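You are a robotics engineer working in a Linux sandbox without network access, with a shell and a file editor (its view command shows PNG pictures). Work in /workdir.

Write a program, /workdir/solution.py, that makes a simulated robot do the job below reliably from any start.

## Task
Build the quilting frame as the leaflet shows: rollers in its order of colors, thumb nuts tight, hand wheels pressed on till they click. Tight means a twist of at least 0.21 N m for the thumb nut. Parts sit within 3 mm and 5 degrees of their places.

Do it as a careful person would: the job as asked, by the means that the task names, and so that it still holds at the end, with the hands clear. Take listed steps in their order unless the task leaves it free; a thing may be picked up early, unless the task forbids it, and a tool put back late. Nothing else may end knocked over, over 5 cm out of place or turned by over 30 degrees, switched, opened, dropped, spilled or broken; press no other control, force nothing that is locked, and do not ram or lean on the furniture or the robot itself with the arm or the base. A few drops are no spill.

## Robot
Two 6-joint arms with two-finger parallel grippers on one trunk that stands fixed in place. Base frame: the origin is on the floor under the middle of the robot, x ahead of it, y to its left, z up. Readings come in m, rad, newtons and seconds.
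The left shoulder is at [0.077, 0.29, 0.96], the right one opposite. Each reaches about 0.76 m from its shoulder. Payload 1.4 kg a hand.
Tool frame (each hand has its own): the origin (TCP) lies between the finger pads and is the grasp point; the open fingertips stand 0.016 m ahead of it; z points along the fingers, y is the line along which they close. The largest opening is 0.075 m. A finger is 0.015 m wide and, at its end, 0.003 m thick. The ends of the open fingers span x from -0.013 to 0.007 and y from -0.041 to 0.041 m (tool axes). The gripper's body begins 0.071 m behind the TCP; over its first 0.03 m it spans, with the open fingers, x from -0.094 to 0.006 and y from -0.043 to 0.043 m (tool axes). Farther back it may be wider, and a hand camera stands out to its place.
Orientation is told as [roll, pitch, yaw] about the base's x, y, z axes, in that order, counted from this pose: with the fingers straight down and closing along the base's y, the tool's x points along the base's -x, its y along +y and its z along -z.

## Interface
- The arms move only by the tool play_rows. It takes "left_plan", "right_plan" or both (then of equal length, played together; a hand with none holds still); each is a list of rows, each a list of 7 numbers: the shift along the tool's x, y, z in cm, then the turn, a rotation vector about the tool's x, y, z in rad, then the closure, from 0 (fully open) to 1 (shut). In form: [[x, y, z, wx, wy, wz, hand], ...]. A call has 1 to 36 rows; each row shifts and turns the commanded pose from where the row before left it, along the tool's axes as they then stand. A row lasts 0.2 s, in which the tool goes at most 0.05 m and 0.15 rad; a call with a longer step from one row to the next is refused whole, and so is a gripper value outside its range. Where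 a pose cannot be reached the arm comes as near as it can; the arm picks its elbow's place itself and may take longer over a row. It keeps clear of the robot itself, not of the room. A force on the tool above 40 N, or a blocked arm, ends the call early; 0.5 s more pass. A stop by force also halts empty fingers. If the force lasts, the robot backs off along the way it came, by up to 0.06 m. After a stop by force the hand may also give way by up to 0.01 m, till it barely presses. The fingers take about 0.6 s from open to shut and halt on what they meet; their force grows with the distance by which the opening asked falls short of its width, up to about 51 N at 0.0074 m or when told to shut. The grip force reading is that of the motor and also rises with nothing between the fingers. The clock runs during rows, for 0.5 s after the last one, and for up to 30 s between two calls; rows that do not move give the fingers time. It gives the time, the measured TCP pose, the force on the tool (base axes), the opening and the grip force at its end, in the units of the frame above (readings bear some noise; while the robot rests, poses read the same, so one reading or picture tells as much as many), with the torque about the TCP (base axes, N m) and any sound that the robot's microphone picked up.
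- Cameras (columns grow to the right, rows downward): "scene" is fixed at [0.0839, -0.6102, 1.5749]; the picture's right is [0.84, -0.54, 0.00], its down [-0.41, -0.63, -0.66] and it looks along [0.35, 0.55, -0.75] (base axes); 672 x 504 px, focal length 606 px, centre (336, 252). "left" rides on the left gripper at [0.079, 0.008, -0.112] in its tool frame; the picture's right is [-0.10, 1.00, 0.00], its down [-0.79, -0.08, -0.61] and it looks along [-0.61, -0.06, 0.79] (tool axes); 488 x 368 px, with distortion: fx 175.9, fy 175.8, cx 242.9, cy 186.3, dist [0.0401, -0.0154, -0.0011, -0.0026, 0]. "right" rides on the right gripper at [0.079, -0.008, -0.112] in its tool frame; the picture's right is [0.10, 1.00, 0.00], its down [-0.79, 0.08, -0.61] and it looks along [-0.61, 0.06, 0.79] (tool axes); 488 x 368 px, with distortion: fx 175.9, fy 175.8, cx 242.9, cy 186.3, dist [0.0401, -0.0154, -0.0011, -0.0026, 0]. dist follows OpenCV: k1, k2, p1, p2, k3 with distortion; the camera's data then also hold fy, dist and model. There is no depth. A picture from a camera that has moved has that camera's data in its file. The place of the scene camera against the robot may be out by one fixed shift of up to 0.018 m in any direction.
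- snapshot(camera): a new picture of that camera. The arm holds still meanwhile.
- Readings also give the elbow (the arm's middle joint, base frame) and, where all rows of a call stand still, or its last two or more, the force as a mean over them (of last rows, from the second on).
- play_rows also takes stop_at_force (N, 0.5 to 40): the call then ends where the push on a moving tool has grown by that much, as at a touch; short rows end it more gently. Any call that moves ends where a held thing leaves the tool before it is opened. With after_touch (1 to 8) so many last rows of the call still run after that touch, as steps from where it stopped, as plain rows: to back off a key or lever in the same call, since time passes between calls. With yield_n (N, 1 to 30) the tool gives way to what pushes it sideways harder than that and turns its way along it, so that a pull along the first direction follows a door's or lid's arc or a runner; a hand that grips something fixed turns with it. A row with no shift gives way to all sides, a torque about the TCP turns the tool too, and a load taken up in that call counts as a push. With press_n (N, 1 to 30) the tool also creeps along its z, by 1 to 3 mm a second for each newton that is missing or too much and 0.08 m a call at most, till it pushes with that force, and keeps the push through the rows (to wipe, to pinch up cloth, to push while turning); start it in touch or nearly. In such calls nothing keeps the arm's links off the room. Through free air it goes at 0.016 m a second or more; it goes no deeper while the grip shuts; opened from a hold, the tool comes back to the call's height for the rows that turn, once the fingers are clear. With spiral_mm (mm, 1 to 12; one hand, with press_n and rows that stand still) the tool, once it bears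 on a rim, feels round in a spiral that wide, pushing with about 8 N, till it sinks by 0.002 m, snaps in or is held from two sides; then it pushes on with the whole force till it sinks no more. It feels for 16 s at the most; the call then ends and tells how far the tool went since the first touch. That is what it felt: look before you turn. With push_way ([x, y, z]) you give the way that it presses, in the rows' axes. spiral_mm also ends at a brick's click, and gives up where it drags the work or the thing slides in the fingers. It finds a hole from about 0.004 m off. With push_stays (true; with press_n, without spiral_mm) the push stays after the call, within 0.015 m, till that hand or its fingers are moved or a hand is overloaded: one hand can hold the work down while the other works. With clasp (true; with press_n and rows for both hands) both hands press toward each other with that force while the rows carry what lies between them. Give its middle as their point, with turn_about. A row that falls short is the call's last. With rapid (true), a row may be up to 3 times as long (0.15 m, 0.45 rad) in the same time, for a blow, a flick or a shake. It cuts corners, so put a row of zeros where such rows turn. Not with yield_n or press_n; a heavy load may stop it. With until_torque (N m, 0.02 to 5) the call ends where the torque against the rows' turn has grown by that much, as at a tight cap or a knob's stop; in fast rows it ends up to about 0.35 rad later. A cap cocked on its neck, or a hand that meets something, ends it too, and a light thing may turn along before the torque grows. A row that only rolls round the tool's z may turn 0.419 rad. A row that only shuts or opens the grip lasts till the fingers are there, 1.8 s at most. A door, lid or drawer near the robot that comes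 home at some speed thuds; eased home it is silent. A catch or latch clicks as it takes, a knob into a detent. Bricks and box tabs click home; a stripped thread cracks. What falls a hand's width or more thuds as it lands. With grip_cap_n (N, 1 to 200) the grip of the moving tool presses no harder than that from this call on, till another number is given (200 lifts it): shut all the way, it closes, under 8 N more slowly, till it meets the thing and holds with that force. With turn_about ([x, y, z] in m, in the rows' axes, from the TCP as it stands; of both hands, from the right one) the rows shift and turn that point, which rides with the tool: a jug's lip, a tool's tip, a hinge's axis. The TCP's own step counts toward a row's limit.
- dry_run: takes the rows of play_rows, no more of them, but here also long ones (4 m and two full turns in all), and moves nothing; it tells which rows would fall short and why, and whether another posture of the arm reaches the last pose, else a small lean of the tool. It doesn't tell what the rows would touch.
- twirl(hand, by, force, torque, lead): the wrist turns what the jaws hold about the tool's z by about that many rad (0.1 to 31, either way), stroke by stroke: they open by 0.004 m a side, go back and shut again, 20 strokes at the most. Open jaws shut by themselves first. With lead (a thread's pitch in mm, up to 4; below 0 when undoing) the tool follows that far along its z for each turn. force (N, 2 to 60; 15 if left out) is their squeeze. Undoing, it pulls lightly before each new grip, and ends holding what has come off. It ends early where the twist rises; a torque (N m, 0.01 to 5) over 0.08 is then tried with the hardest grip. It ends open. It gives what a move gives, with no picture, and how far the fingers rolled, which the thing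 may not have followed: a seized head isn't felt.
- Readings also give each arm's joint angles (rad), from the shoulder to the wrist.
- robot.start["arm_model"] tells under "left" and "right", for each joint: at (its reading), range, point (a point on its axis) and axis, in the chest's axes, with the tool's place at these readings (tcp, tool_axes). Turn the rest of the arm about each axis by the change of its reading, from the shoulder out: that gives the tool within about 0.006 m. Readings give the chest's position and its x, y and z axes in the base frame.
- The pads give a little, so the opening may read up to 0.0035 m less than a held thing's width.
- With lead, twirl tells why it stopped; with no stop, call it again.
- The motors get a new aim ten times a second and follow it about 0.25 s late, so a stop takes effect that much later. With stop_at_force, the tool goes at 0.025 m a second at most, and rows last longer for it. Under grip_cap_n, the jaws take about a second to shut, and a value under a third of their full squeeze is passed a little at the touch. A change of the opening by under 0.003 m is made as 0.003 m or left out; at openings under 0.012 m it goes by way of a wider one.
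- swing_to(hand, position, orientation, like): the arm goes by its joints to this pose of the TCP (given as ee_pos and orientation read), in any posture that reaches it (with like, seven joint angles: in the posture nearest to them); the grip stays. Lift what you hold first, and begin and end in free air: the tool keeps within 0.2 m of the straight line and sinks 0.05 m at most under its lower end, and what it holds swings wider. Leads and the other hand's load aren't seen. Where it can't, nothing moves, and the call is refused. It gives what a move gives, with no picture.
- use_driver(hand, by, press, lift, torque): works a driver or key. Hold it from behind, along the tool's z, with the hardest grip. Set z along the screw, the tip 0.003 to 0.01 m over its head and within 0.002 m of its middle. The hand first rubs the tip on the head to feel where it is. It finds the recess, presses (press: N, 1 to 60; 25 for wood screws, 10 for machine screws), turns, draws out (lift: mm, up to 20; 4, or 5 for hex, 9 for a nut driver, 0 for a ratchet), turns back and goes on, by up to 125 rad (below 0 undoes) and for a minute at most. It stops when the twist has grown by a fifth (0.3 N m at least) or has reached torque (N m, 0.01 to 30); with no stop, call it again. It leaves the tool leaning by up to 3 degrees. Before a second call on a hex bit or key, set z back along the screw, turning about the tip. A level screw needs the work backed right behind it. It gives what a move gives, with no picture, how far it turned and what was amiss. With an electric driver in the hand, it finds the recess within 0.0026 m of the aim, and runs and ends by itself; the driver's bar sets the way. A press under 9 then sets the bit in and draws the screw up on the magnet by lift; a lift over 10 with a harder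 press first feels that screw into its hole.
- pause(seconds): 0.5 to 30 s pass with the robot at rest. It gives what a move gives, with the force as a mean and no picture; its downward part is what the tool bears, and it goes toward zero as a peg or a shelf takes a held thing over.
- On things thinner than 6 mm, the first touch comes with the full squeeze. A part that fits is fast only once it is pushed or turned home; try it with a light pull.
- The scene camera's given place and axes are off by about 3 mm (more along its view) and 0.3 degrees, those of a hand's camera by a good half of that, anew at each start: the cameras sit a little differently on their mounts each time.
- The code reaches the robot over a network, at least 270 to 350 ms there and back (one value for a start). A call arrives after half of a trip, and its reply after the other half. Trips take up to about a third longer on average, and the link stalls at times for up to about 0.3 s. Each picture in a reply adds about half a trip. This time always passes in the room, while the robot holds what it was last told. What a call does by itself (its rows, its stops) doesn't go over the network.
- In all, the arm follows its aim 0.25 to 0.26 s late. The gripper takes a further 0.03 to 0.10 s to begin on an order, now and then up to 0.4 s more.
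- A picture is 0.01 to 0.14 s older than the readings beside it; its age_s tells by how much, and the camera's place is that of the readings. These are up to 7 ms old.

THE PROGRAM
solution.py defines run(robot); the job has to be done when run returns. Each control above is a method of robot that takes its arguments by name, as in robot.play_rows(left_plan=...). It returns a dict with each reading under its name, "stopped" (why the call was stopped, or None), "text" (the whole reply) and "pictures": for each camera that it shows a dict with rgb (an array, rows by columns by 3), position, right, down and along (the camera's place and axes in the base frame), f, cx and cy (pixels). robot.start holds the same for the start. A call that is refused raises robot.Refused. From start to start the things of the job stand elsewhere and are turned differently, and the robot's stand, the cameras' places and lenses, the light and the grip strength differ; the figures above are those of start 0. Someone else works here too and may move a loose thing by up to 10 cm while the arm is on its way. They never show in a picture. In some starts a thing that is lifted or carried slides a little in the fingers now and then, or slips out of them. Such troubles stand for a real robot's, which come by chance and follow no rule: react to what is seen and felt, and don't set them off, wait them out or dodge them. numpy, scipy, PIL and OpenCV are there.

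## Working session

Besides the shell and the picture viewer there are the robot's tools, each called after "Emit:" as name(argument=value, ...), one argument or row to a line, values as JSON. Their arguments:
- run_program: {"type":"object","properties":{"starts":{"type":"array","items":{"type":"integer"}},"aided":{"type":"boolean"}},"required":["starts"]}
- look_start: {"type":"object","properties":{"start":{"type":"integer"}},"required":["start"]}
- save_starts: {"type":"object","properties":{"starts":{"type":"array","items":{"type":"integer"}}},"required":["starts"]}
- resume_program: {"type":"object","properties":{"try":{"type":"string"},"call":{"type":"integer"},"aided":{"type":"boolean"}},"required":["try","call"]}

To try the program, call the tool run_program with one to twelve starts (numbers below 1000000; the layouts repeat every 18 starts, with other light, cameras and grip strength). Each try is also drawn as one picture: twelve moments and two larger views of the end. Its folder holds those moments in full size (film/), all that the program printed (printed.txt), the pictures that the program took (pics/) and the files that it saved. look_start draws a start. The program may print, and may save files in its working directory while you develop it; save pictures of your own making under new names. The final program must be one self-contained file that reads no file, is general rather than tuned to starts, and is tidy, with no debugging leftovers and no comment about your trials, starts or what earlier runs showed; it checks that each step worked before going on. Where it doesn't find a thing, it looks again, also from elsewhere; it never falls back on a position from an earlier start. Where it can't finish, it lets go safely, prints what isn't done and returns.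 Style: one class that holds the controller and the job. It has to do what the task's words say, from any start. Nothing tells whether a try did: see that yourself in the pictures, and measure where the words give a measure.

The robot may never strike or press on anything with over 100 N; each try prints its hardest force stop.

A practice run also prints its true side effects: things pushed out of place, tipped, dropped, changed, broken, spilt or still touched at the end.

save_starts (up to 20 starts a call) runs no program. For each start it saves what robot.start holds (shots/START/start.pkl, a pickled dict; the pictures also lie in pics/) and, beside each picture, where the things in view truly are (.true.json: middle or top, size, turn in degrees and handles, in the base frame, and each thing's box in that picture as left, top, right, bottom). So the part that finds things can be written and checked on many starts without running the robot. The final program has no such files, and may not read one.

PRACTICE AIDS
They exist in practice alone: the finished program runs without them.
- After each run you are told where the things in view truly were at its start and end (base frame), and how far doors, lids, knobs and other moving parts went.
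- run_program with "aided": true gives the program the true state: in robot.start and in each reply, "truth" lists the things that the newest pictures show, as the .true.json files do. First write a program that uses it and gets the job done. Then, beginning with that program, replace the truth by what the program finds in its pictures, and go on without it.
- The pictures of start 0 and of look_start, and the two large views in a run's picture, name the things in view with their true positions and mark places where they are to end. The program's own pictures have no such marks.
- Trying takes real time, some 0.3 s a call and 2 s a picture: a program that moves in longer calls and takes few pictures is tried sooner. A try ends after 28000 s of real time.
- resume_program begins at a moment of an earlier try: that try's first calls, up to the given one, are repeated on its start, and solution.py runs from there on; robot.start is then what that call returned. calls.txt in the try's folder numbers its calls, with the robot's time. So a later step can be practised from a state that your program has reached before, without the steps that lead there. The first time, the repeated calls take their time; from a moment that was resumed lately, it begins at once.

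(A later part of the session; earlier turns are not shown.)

```bash
cd /workdir && cat src/a_geo.py src/b_shapes.py src/c_vision.py
```

```text
"""Builds the quilting frame: cheeks, rollers, cap rails, washers, thumb nuts and hand wheels.

Every thing is a few convex solids. Their outlines are matched to the edges in each picture, and one
Kalman filter holds the places of all things together with the errors of the arms and cameras.
Grasps and paths are chosen by inverse kinematics against a height map of what stands on the table.
"""
import itertools
from contextlib import contextmanager
from types import SimpleNamespace as Bag

import cv2
import numpy as np
from scipy.spatial import ConvexHull
from scipy.spatial.transform import Rotation

MM = 1e-3
DEG = np.pi / 180
TABLE = 0.74
ARMS = ("left", "right")
X, Y, Z = range(3)


# ---------------------------------------------------------------- poses

def frame(R=np.eye(3), p=(0, 0, 0)):
    T = np.eye(4)
    T[:3, :3], T[:3, 3] = R, p
    return T


def shift(x, y, z):
    return frame(p=(x, y, z))


def turn(axis, angle):
    """The rotation about a coordinate axis, for one angle or an array of them."""
    T = np.tile(np.eye(4), np.shape(angle) + (1, 1))
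    i, j = (axis + 1) % 3, (axis + 2) % 3
    T[..., i, i] = T[..., j, j] = np.cos(angle)
    T[..., j, i] = np.sin(angle)
    T[..., i, j] = -T[..., j, i]
    return T


def inv(T):
    return np.linalg.inv(T)


def apply(T, P):
    """Points carried by one pose, or by each of many."""
    moved = np.asarray(P) @ np.swapaxes(T[..., :3, :3], -1, -2)
    return moved + (T[:3, 3] if T.ndim == 2 else T[..., None, :3, 3])


def norm(v):
    return np.linalg.norm(v, axis=-1)


def unit(v):
    return v / np.maximum(norm(v), 1e-12)[..., None]


def nudge(T, d):
    """The pose shifted by d[:3] and turned about its own origin by the rotation vector d[3:]."""
    return frame(Rotation.from_rotvec(d[3:]).as_matrix() @ T[:3, :3], T[:3, 3] + d[:3])


def gap(A, B):
    """The nudge that takes B to A."""
    return np.r_[A[:3, 3] - B[:3, 3], Rotation.from_matrix(A[:3, :3] @ B[:3, :3].T).as_rotvec()]


def between(A, B, count):
    """Evenly spaced poses after A, the last of them B."""
    d = gap(B, A)
    return np.array([nudge(A, d * (i + 1) / count) for i in range(count)])


def heading(T):
    return np.arctan2(T[1, 0], T[0, 0])


def spread(mm, degrees):
    """Standard deviations of a pose; each argument is one number or three."""
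    return np.r_[np.ones(3) * mm * MM, np.ones(3) * degrees * DEG]


# ---------------------------------------------------------------- arms

DOWN = turn(Y, np.pi)
SHOULDER = {"left": shift(0.06, 0.3, 0), "right": shift(0.06, -0.3, 0)}
UPPER_ARM, FOREARM, WRIST, HAND = 0.264, (0.245, 0, 0.06), 0.074, (-0.044, 0, -0.1663)
JOINT_AXES = (Z, Y, Y, Y, X, Z)
JOINT_LOW = np.array([-2.583, -1.535, -1.14, -3.106, -1.535, -2.059])
JOINT_HIGH = np.array([2.583, 2.059, 1.483, -0.035, 1.535, 2.059])
BACKLASH = np.array([0.1, 0, 0, 0.04, 0.09, 0.07]) * DEG
WRIST_SAG = np.array([0, 0, 0, 0.3, 0.8, 0]) * DEG
FRICTION = np.array([0.001, 0.005, 0.003, 0.01, 0.008, 0.01])
STIFFNESS = np.array([350, 350, 350, 40, 30, 10])
STROKE = 0.075


def links(root, angles):
    """The frames of the six joints and of the tool, for one posture or many."""
    steps = ((0, 0, 0), (0.02, 0, 0), (0, 0, UPPER_ARM), FOREARM, (0, 0, -WRIST), (0, 0, 0))
    frames = [root]
    for i, (axis, step) in enumerate(zip(JOINT_AXES, steps)):
        frames.append(frames[-1] @ shift(*step) @ turn(axis, angles[..., i]))
    return frames[1:] + [frames[-1] @ shift(*HAND) @ DOWN]


def posture(root, T, straightest=-np.pi):
    """The joint angles for tool poses; a pose out of reach gives an elbow past its limit, or the straightest asked."""
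    W = inv(root) @ T @ DOWN @ inv(shift(*HAND))
    swing = np.arctan2(W[..., 1, 3], W[..., 0, 3])
    M = turn(Z, -swing) @ W
    pitch = np.arctan2(M[..., 0, 2], M[..., 2, 2])
    out, up = M[..., 0, 3] + WRIST * np.sin(pitch) - 0.02, M[..., 2, 3] + WRIST * np.cos(pitch)
    d, a, b, crook = np.hypot(out, up), UPPER_ARM, norm(FOREARM), np.arctan2(FOREARM[0], FOREARM[2])
    elbow = np.maximum(np.arccos(np.clip((d * d - a * a - b * b) / (2 * a * b), -1, 1)) - crook, straightest)
    shoulder = np.arctan2(out, up) - np.arctan2(b * np.sin(elbow + crook), a + b * np.cos(elbow + crook))
    lean, roll = np.arcsin(np.clip(-M[..., 1, 2], -1, 1)), np.arctan2(M[..., 1, 0], M[..., 1, 1])
    return np.stack([swing, shoulder, elbow, pitch - shoulder - elbow, lean, roll], -1)


def droop(root, angles):
    """How far the hand's weight bends the wrist joints."""
    frames = links(root, angles)
    mass = (frames[-1] @ (-0.04, 0, -0.11, 1))[..., :3]
    torque = [np.sum(np.cross(mass - F[..., :3, 3], (0, 0, -8.8)) * F[..., :3, k], -1)
              for F, k in zip(frames, JOINT_AXES)]
    return WRIST_SAG * np.stack(torque, -1)


def pointing(position, yaw, tilt):
    """A tool pose with the fingers tipped forward from straight down."""
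    return shift(*position) @ turn(Z, yaw) @ turn(Y, -tilt) @ DOWN


# ---------------------------------------------------------------- shapes

# The tone of each paint against the table's, and how widely it scatters.
PAINTS = {
    "table": ((0, 0, 0), (0.12, 0.03, 0.035)),
    "pine": ((0.01, 0.32, 0.58), (0.13, 0.04, 0.06)),
    "beech": ((-0.1, 0.475, 0.69), (0.17, 0.05, 0.09)),
    "walnut": ((-0.24, 0.44, 0.48), (0.11, 0.06, 0.09)),
    "tape": ((-0.04, 0.33, 1.5), (0.12, 0.06, 0.3)),
    "zinc": ((-0.05, 0.15, 0.25), (0.08, 0.05, 0.07)),
    "black": ((-0.37, 0.11, 0.13), (0.1, 0.05, 0.07)),
    "red": ((-0.27, 1.2, 0.68), (0.12, 0.22, 0.15)),
    "orange": ((-0.28, 1.15, 2.0), (0.16, 0.22, 0.45)),
    "white": ((0.14, 0.15, 0.24), (0.09, 0.03, 0.045)),
    "blue": ((-0.26, -0.53, -0.6), (0.14, 0.14, 0.14)),
    "hole": ((-0.7, 0.55, 0.6), (0.15, 0.15, 0.25)),
    "steel": None, "unknown": None, "robot": None,
}
PAINT = {name: i for i, name in enumerate(PAINTS)}
INKS = {"orange": (-0.35, 0.77, 0.7), "white": (-0.09, 0.03, 0.09), "blue": (-0.42, -0.09, -0.27)}
COLORS = tuple(INKS)

BOARD_TOP, STUD_TOP = 0.018, 0.105
STUD_X, STUD_Y = 0.093, 0.1
CHEEK_HEIGHT, RAIL_HEIGHT, WASHER_HEIGHT, NUT_HEIGHT, WHEEL_HEIGHT = 0.055, 0.014, 0.002, 0.017, 0.018
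NOTCHES, NOTCH_DEPTH = (-0.058, 0, 0.058), 0.0125
JOURNAL, LONG_END, SHORT_END = 0.006, -0.125, 0.1122
SLOTS, CRADLE_AXIS, RIB_TOP = (-0.052, 0, 0.052), 0.02, 0.015
LEAFLET_WIDTH, LEAFLET_LENGTH, LEAFLET_LEAN = 0.42, 0.304, 30 * DEG
STRIPES, STRIPE_MIDDLE = np.array([0.031, 0.0487, 0.0665]), -0.1


def hull(corners, paint):
    """A convex solid, without outline."""
    corners = np.array(corners, float)
    shell = ConvexHull(corners)
    planes = shell.equations[np.unique(shell.equations.round(5), axis=0, return_index=True)[1]]
    centre = (corners.min(0) + corners.max(0)) / 2
    return Bag(corners=corners, faces=corners[shell.simplices], planes=planes, paint=PAINT[paint], centre=centre,
               radius=norm(corners - centre).max(), lines=np.zeros((0, 7)), lathe=None)


def line(a, b):
    """Samples of a straight edge: place, direction and length of each."""
    length = norm(b - a)
    count = int(np.ceil(length / 0.002))
    t = (np.arange(count)[:, None] + 0.5) / count
    return np.c_[a + t * (b - a), np.tile(np.r_[(b - a) / length, length / count], (count, 1))]


def box(x, y, z, paint, T=np.eye(4)):
    corners = apply(T, list(itertools.product(x, y, z)))
    solid = hull(corners, paint)
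    pairs = [(i, i | bit) for i in range(8) for bit in (1, 2, 4) if not i & bit and (z[1] - z[0] > MM or i & 1)]
    solid.lines = np.vstack([line(corners[i], corners[j]) for i, j in pairs])
    return solid


def lathe(profile, paint, T=np.eye(4), rims=(0, -1)):
    """A round solid about the z axis of T, from its (height, radius) pairs."""
    def ring(z, r, count):
        a = np.arange(count) * 2 * np.pi / count
        place, way = np.c_[r * np.cos(a), r * np.sin(a), z + 0 * a], np.c_[-np.sin(a), np.cos(a), 0 * a]
        return np.c_[apply(T, place), way @ T[:3, :3].T, np.full(count, 2 * np.pi * r / count)]

    solid = hull(np.vstack([ring(z, r * 1.004, 24)[:, :3] for z, r in profile]), paint)
    solid.lines = np.vstack([solid.lines] + [ring(*profile[i], 48) for i in rims])
    solid.lathe = T, np.vstack([line(np.r_[a, 0], np.r_[b, 0]) for a, b in zip(profile, profile[1:])])
    return solid


def rod(low, high, radius, paint, T=np.eye(4)):
    return lathe([(low, radius), (high, radius)], paint, T)


def spot(radius, x, z, paint="hole"):
    """The mouth of a bore, as a painted disc."""
    solid = lathe([(z - 0.1 * MM, radius), (z + 0.03 * MM, radius)], paint, shift(x, 0, 0), rims=(1,))
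    solid.lathe = None
    return solid


def both(half, middle=0):
    return middle - half, middle + half


def skin(solids, step):
    """Points all over the surface of the solids, about a step apart."""
    points = []
    for a, b, c in np.concatenate([solid.faces for solid in solids]):
        n = int(np.ceil(2 * norm(np.array([b - a, c - a, c - b])).max() / step))
        u, v = np.triu_indices(n + 1)
        points.append(a + u[:, None] / n * (b - a) + (n - v[:, None]) / n * (c - a))
    points = np.vstack(points)
    corners = np.vstack([solid.corners for solid in solids if len(solid.corners) < 20] + [np.zeros((0, 3))])
    return np.vstack([corners, points[np.unique(np.rint(points / step), axis=0, return_index=True)[1]]])


def make_shapes():
    """The solids of each kind of thing. Long things lie along x; a roller's origin is on its axis."""
    stud = [(BOARD_TOP, 0.0029), (STUD_TOP - 0.0025, 0.0029), (STUD_TOP - 0.0006, 0.0022), (STUD_TOP + 0.0004, 0.0006)]
    teeth = np.r_[-0.108, np.ravel([both(0.0066, x) for x in NOTCHES]), 0.108].reshape(-1, 2)
    sill = CHEEK_HEIGHT - NOTCH_DEPTH
    axle = turn(Y, 90 * DEG)
    shapes = {
        "base": [box(both(0.1124), both(0.1248), (0.005, BOARD_TOP), "pine"),
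                 box((-0.1067, -0.0907), both(0.08), (BOARD_TOP, BOARD_TOP + 0.2 * MM), "tape")]
        + [lathe(stud, "steel", shift(x, y, 0), rims=()) for x in both(STUD_X) for y in both(STUD_Y)],
        "cheek": [box(both(0.108), both(0.01), (0, sill), "beech")]
        + [box(x, both(0.01), (sill, CHEEK_HEIGHT), "beech") for x in teeth]
        + [spot(0.0038, x, CHEEK_HEIGHT) for x in both(STUD_X)],
        "rail": [box(both(0.108), both(0.01), (0, RAIL_HEIGHT), "walnut")]
        + [spot(0.0038, x, RAIL_HEIGHT) for x in both(STUD_X)],
        "washer": [rod(0, WASHER_HEIGHT, 0.011, "zinc"), spot(0.0035, 0, WASHER_HEIGHT, "unknown")],
        "nut": [rod(0, 0.006, 0.008, "black"), rod(0.006, NUT_HEIGHT, 0.0133, "black"), spot(0.0031, 0, NUT_HEIGHT)],
        "wheel": [lathe([(0, 0.009), (0.0035, 0.0138), (0.007, 0.0155), (0.015, 0.0155), (0.0178, 0.0145)], "red",
                        rims=range(5))],
        "cradle": [box(both(0.115), both(0.075), (0, 0.005), "pine")]
        + [box(both(0.005, x), both(0.075), (0.005, 0.014), "pine") for x in both(0.1)]
        + [box(both(0.005, x), both(0.003, y), (0.014, 0.023), "pine")
           for x in both(0.1) for middle in SLOTS for y in both(0.01, middle)],
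        "strip": [box(both(0.105), both(0.022), (0, 0.005), "pine"),
                  box(both(0.1), both(0.0025), (0.005, RIB_TOP), "pine")],
        "leaflet": [box((0, 0.001), both(LEAFLET_WIDTH / 2), (0.003, LEAFLET_LENGTH), "white", turn(Y, LEAFLET_LEAN))],
    }
    for color in COLORS:
        shapes[color] = [rod(LONG_END, SHORT_END, JOURNAL, "pine", axle), rod(-0.0888, 0.0888, 0.0115, "pine", axle),
                         rod(-0.0797, 0.0797, 0.0125, color, axle)]
    return shapes


def make_finger(side):
    """One finger with its slide, its pad in the plane y = 0."""
    tip = [(x, y, 0.016) for x in (-0.006, 0.007) for y in (0, 0.003)]
    knuckle = [(-0.026, 0, -0.017), (-0.02, 0.004, -0.017), (0.007, 0, -0.017), (0.007, 0.007, -0.017)]
    root = [(-0.042, 0, -0.045), (-0.078, 0, -0.06), (0.008, 0, -0.06), (0.009, 0.026, -0.058), (-0.078, 0.024, -0.06)]
    slide = list(itertools.product((-0.08, 0.005), (-0.02, 0.024), (-0.075, -0.06)))
    return [hull(np.array(part) * (1, side, 1), "robot") for part in (tip + knuckle, knuckle + root, slide)]


def resting(solids, roll):
    """The pose of a thing that lies on the table, rolled by this many degrees."""
    T = turn(X, roll * DEG)
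    return shift(0, 0, -min(apply(T, solid.corners)[:, 2].min() for solid in solids)) @ T


ROLLS = {"cheek": (0, 90, 180), "rail": (0, 90), "nut": (0, 90, 180), "wheel": (0, 90, 180)}
SHAPES = make_shapes()
SKINS = {kind: skin(solids, 0.006) for kind, solids in SHAPES.items() if kind != "leaflet"}
SIZES = {kind: max(norm(solid.corners[:, :2]).max() for solid in solids) for kind, solids in SHAPES.items()}
MARKS = {kind: solids[:1] for kind, solids in SHAPES.items()}
MARKS.update({color: SHAPES[color][2:] for color in COLORS}, base=SHAPES["base"][:2], nut=SHAPES["nut"][1:2],
             leaflet=[box((0.004, 0.03), both(LEAFLET_WIDTH / 2), (0.006, 0.01), "white")])
ROUGH = {kind: spread((4, 4, 4), 2 if size > 0.05 else 10) for kind, size in SIZES.items()}
ROUGH["leaflet"] = spread(22, 1.5)
LIES = {kind: [resting(solids, roll) for roll in ROLLS.get(kind, (0,))] for kind, solids in SHAPES.items()}
LIES.update(base=[np.eye(4)], leaflet=[np.eye(4)])
RESTS = {kind: [shift(0, 0, CRADLE_AXIS)] * (kind in COLORS) + [shift(0, 0, RIB_TOP)] * (kind == "washer") + poses
         for kind, poses in LIES.items()}
FINGERS = {side: make_finger(side) for side in (-1, 1)}
PALM = [box((-0.094, 0.006), both(0.043), (-0.088, -0.071), "robot"),
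        rod(-0.2, -0.088, 0.03, "robot", shift(-0.044, 0, 0))]
LENS = [box(both(0.013), both(0.013, 0), (-0.026, 0), "robot", shift(0.079, 0, -0.112) @ turn(Y, -38 * DEG)),
        box((-0.02, 0.085), both(0.008), (-0.13, -0.117), "robot")]
TRUNK = [box((-0.2, 0.09), both(0.16), (0, 1.5), "robot")]
LIMBS = {1: [box(both(0.04), both(0.04), (-0.04, UPPER_ARM + 0.04), "robot")],
         2: [box((-0.04, 0.06), both(0.045), (-0.04, 0.09), "robot"),
             box((0.03, 0.28), both(0.035), (0.025, 0.095), "robot")],
         3: [box((-0.033, 0.09), both(0.032), (-0.106, -0.04), "robot"),
             box(both(0.033), both(0.035), (-0.04, 0.033), "robot")]}


# ---------------------------------------------------------------- pictures

def tone(rgb):
    """Log brightness and two log color ratios; differences of it do not depend on exposure or cast."""
    r, g, b = np.moveaxis(np.log(np.asarray(rgb, np.float32) + 6), -1, 0)
    return np.stack([(r + g + b) * 0.133, (r - g) * 1.2, (r + g) / 2 - b], -1)


TONES, SCATTER = np.array([paint or np.full((2, 3), np.nan) for paint in PAINTS.values()], np.float32).swapaxes(0, 1)


def make_view(picture):
    axes = Rotation.from_matrix(np.c_[picture["right"], picture["down"], picture["along"]]).as_matrix()
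    rgb = np.asarray(picture["rgb"], np.float32)
    return Bag(T=frame(axes, picture["position"]), rgb=rgb, tone=tone(cv2.GaussianBlur(rgb, (0, 0), 0.7)),
               focal=np.array([picture["f"], picture.get("fy", picture["f"])]), size=np.array(rgb.shape[1::-1]),
               middle=np.array([picture["cx"], picture["cy"]]) - 0.5, dist=picture.get("dist", np.zeros(5)))


def distort(view, m):
    x, y = m[..., 0], m[..., 1]
    k1, k2, p1, p2, k3 = view.dist
    r = x * x + y * y
    gain = 1 + r * (k1 + r * (k2 + r * k3))
    return np.stack([x * gain + 2 * p1 * x * y + p2 * (r + 2 * x * x),
                     y * gain + 2 * p2 * x * y + p1 * (r + 2 * y * y)], -1)


def project(view, P):
    """The pixels of points; far outside the picture for points that the lens does not take in."""
    Q = apply(inv(view.T), P)
    m = Q[..., :2] / np.maximum(Q[..., 2:], 1e-6)
    outside = norm(m)[..., None] > 1.85
    return np.where(outside, -1e3, distort(view, np.where(outside, 0, m)) * view.focal + view.middle)


def rays(view, pixels):
    seen = (pixels - view.middle) / view.focal
    m = seen
    for _ in range(4):
        m = m + seen - distort(view, m)
    return unit(np.concatenate([m, np.ones_like(m[..., :1])], -1)) @ view.T[:3, :3].T


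def in_picture(view, pixels, border=4):
    return np.all((pixels > border) & (pixels < view.size - 1 - border), -1)


def cast(eye, ways, bodies):
    """For each ray the depth, body, paint and normal of the first solid it meets; bodies are (pose, solids)."""
    depth, normal = np.full(len(ways), 9.0), np.zeros((len(ways), 3))
    body, paint = np.full(len(ways), -1), np.full(len(ways), PAINT["unknown"])
    for i, (T, solids) in enumerate(bodies):
        origin, local = (eye - T[:3, 3]) @ T[:3, :3], ways @ T[:3, :3]
        for solid in solids:
            centre = solid.centre - origin
            along = local @ centre
            near = np.flatnonzero((centre @ centre - along ** 2 < solid.radius ** 2) & (along - solid.radius < depth))
            if not len(near):
                continue
            slope = local[near] @ solid.planes[:, :3].T + 1e-12
            cross = -(solid.planes[:, :3] @ origin + solid.planes[:, 3]) / slope
            entries = np.where(slope < 0, cross, -9)
            face, entry = entries.argmax(1), entries.max(1)
            hit = (entry < np.where(slope > 0, cross, 9).min(1)) & (entry > 0) & (entry < depth[near])
            near = near[hit]
            depth[near], body[near], paint[near] = entry[hit], i, solid.paint
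            normal[near] = solid.planes[face[hit], :3] @ T[:3, :3].T
    return depth, body, paint, normal


def outline(solid, eye):
    """Samples of a solid's edges and of its silhouette as seen from the eye."""
    if solid.lathe is None:
        return solid.lines
    T, profile = solid.lathe
    z, r, _, dz, dr, _, length = np.tile(profile, (2, 1)).T
    e = apply(inv(T), eye)
    cosine = (r - dr / dz * (z - e[2])) / max(np.hypot(e[0], e[1]), 1e-9)
    a = np.arctan2(e[1], e[0]) + np.repeat([1, -1], len(profile)) * np.arccos(np.clip(cosine, -1, 1))
    place = np.c_[r * np.cos(a), r * np.sin(a), z]
    way = unit(np.cross(np.c_[np.cos(a), np.sin(a), -dr / dz], place - e))
    return np.vstack([solid.lines, np.c_[apply(T, place), way @ T[:3, :3].T, length][np.abs(cosine) < 1]])


def sample_outline(view, T, solids, most):
    """A body's outline, thinned out evenly in the picture: point, normal in the picture and weight."""
    lines = np.vstack([outline(solid, apply(inv(T), view.T[:3, 3])) for solid in solids])
    P = apply(T, lines[:, :3])
    pixels = project(view, P)
    way = (project(view, P + 1e-4 * lines[:, 3:6] @ T[:3, :3].T) - pixels) / 1e-4
    length = np.minimum(norm(way) * lines[:, 6], 6) * in_picture(view, pixels)
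    pitch = max(2, length.sum() / most)
    keep = np.diff(np.floor(np.r_[0, length.cumsum()] / pitch)) > 0
    return np.c_[lines[:, :3], P, unit(way)[:, ::-1] * (1, -1), np.full(len(P), min(pitch / 3, 1.5))][keep]


def visible_edges(view, bodies, count, most=500):
    """The edge samples that the picture should show of the first bodies, with the change of tone across each."""
    samples = [sample_outline(view, T, solids, most) for T, solids in bodies[:count]]
    owner = np.repeat(np.arange(count), [len(rows) for rows in samples])
    local, P, across, weight = np.split(np.vstack(samples), [3, 6, 8], axis=1)
    probes = project(view, P) + np.array([-2.2, -0.5, 0.5, 2.2])[:, None, None] * across
    depth, body, paint, normal = (a.reshape(4, len(P), *a.shape[1:])
                                  for a in cast(view.T[:3, 3], rays(view, probes).reshape(-1, 3), bodies))

    def alike(a, b):
        smooth = (np.sum(normal[a] * normal[b], 1) > 0.5) | np.isin(paint[a], (PAINT["steel"], PAINT["unknown"]))
        return (paint[a] == paint[b]) & smooth

    far = norm(P - view.T[:3, 3])
    play = MM + 3 * far / view.focal[0]
    own = ((body[1:3] == owner) & (np.abs(depth[1:3] - far) < play)).any(0) & (depth[1:3].min(0) > far - play)
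    change = TONES[paint[2]] - TONES[paint[1]]
    change[:, 0] += 0.22 * (normal[2, :, 2].clip(0) - normal[1, :, 2].clip(0))
    weight = weight[:, 0] * np.where(alike(0, 1) & alike(2, 3), 1, 0.3) * np.where(paint[1] == paint[2], 0.4, 1)
    edges = Bag(owner=owner, local=local, across=across, change=np.nan_to_num(change), weight=weight)
    return subset(edges, own & ~alike(1, 2) & ~(paint == PAINT["robot"]).any(0))


def subset(edges, keep):
    return Bag(**{key: value[keep] for key, value in vars(edges).items()})


def profiles(image, edges, offsets):
    """The picture along each edge's normal."""
    grid = (edges.pixels[:, None] + offsets[:, None] * edges.across[:, None]).astype(np.float32)
    side = (edges.across[:, None, ::-1] * (0.7, -0.7)).astype(np.float32)
    return sum(cv2.remap(image, grid + k * side, None, cv2.INTER_CUBIC, borderMode=cv2.BORDER_REPLICATE)
               for k in (-1, 1)) / 2


def likeness(view, edges, offsets):
    """From 0 to 1: how well the picture shows each edge's change of tone at these evenly spaced offsets."""
    n = int(round(1 / (offsets[1] - offsets[0])))
    wide = profiles(view.tone, edges, offsets[0] - 1 + np.arange(len(offsets) + 2 * n) / n)
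    step = wide[:, 2 * n:] - wide[:, :-2 * n]
    size, expected = norm(step), norm(edges.change)[:, None]
    along = np.einsum("ijk,ik->ij", step, unit(edges.change)).clip(0)
    strength = np.where(expected > 0.08, along ** 3 / (size ** 2 + 1e-9), 0.7 * size)
    return strength ** 2 / (strength ** 2 + (0.3 * expected).clip(0.07, 0.25) ** 2)


def locate(view, edges, reach):
    """The offset in pixels of the nearest fitting edge from each sample, and how much to trust it."""
    offsets = np.arange(-reach - 0.5, reach + 0.51, 0.25)
    wide = profiles(view.rgb, edges, offsets[0] - 0.75 + np.arange(len(offsets) + 6) / 4)
    slope, like = norm(wide[:, 6:] - wide[:, :-6]), likeness(view, edges, offsets)
    peak = (slope[:, 1:-1] >= slope[:, :-2]) & (slope[:, 1:-1] > slope[:, 2:])
    merit = peak * (like * np.sqrt(slope) * np.exp(-(offsets / reach) ** 2))[:, 1:-1]
    i, j = np.arange(len(slope)), merit.argmax(1) + 1
    a, b, c = slope[i, j - 1], slope[i, j], slope[i, j + 1]
    offset = offsets[j] + 0.25 * np.clip(0.5 * (a - c) / np.minimum(a - 2 * b + c, -1e-6), -1, 1)
    return offset, (merit.max(1) > 0) * like[i, j] * b * b / (b * b + 100)


def place_edges(view, edges, poses):
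    """Sets the samples' pixels for these poses of their bodies, and how a twist of its body moves each."""
    P = apply(poses[edges.owner], edges.local[:, None])[:, 0]
    edges.pixels = project(view, P)
    moved = project(view, P + 1e-5 * np.eye(3)[:, None]) - edges.pixels
    push = np.sum(moved * edges.across, -1).T.clip(-0.2, 0.2) / 1e-5
    edges.lever = np.c_[push, np.cross(P, push)]


def search(view, edges, effect, rng, rounds=7, count=500):
    """The mix of modes, in standard deviations, that best lays the edges on the picture (cross-entropy search)."""
    reach = min(60, np.ceil(3 * np.sqrt(np.mean(np.sum(effect ** 2, 1))) + 2))
    offsets = np.arange(-reach, reach + 0.1, 0.5)
    like = likeness(view, edges, offsets).astype(np.float32)
    like[:, [0, -1]] = 0
    modes = effect.shape[1]
    mean, best, width = np.zeros(modes), np.zeros(modes), np.eye(modes)
    starts = np.arange(len(effect)) * len(offsets)
    for _ in range(rounds):
        blur = max(0.6, 0.6 * np.sqrt(np.average(np.sum((effect @ width) ** 2, 1), weights=edges.weight)))
        soft = cv2.GaussianBlur(like, (2 * int(3 * blur) + 1, 1), blur).ravel()
        tries = np.vstack([best, mean + rng.standard_normal((count, modes)) @ width.T])
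        cells = (2 * (tries @ effect.T + reach) + 0.5).clip(0, len(offsets) - 1).astype(int)
        merit = soft[starts + cells] @ edges.weight
        top = tries[np.argsort(0.003 * merit.max() * np.sum(tries ** 2, 1) - merit)[:count // 14]]
        best, mean = top[0], top.mean(0)
        width = np.linalg.cholesky(1.2 * np.atleast_2d(np.cov(top.T)) + 0.03 * width @ width.T)
    return mean


def plane_pixels(view, T, xs, ys):
    """The pixels of a grid in the xy plane of T."""
    grid = np.stack([*np.meshgrid(xs, ys, indexing="ij"), np.zeros((len(xs), len(ys)))], -1)
    return project(view, apply(T, grid)).astype(np.float32)


def paint_shares(view):
    """For each paint, how much each pixel looks like it; the bluest wide patch before the robot is the table."""
    pixels = plane_pixels(view, shift(0, 0, TABLE), np.arange(0.1, 0.9, 0.008), np.arange(-0.8, 0.8, 0.008))
    columns, rows = pixels[in_picture(view, pixels)].astype(int).T
    tones = view.tone[rows, columns][view.cover[rows, columns] <= TABLE + MM]
    warmth, levels = tones[:, 1] + tones[:, 2], np.arange(-0.45, 0.25, 0.01)
    counts = (np.abs(warmth - levels[:, None]) < 0.03).sum(1)
    if counts.max() < 20:
        return np.zeros((len(PAINTS),) + view.cover.shape, np.uint8)
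    level = levels[np.argmax(counts > 0.3 * counts.max())] + 0.03
    relative = view.tone - np.median(tones[np.abs(warmth - level) < 0.06], 0)
    fits = np.nan_to_num([(1 + np.sum(((relative - mean) / sigma) ** 2, -1) / 6) ** -4
                          for mean, sigma in zip(TONES, SCATTER)])
    fits[[PAINT["zinc"], PAINT["white"]]] = fits[PAINT["zinc"]] + fits[PAINT["white"]]
    return np.uint8(255 * fits / (fits.sum(0) - fits[PAINT["zinc"]] + 0.02))


def plan_view(views, paint, planes, xs, ys):
    """A map of how much the paint shows in all of the planes at once, and how well each cell is seen."""
    total, weights = np.zeros((2, len(xs), len(ys)), np.float32)
    for view in views:
        share, weight = 1, 1 / norm(view.T[:3, 3] - apply(planes[0], (xs.mean(), ys.mean(), 0))) * view.focal[0] / 500
        for T in planes:
            pixels = plane_pixels(view, T, xs, ys)
            cover = cv2.remap(view.cover, pixels, None, cv2.INTER_NEAREST, borderValue=9)
            weight = weight * (cover <= T[2, 3] + MM / 4 + T[2, 0] * xs[:, None] + T[2, 1] * ys)
            share = np.minimum(share, cv2.remap(view.shares[paint], pixels, None, cv2.INTER_LINEAR) / np.float32(255))
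        total, weights = total + weight * share, weights + weight
    return (total / (weights + 1e-6)).astype(np.float32), weights


def stencil(corners, cell):
    """A kernel that gives the mean inside the corners' outline less the mean of a band around it."""
    half = int(np.abs(corners[:, :2]).max() / cell) + 6
    inside = np.zeros((2 * half + 1,) * 2, np.uint8)
    polygon = cv2.convexHull(np.rint((corners[:, 1::-1] / cell + half) * 16).astype(np.int32))
    cv2.fillConvexPoly(inside, polygon, 1, shift=4)
    band = cv2.dilate(inside, cv2.getStructuringElement(cv2.MORPH_ELLIPSE, (9, 9))) - inside
    return (inside / inside.sum() - 0.7 * band / band.sum()).astype(np.float32)
```

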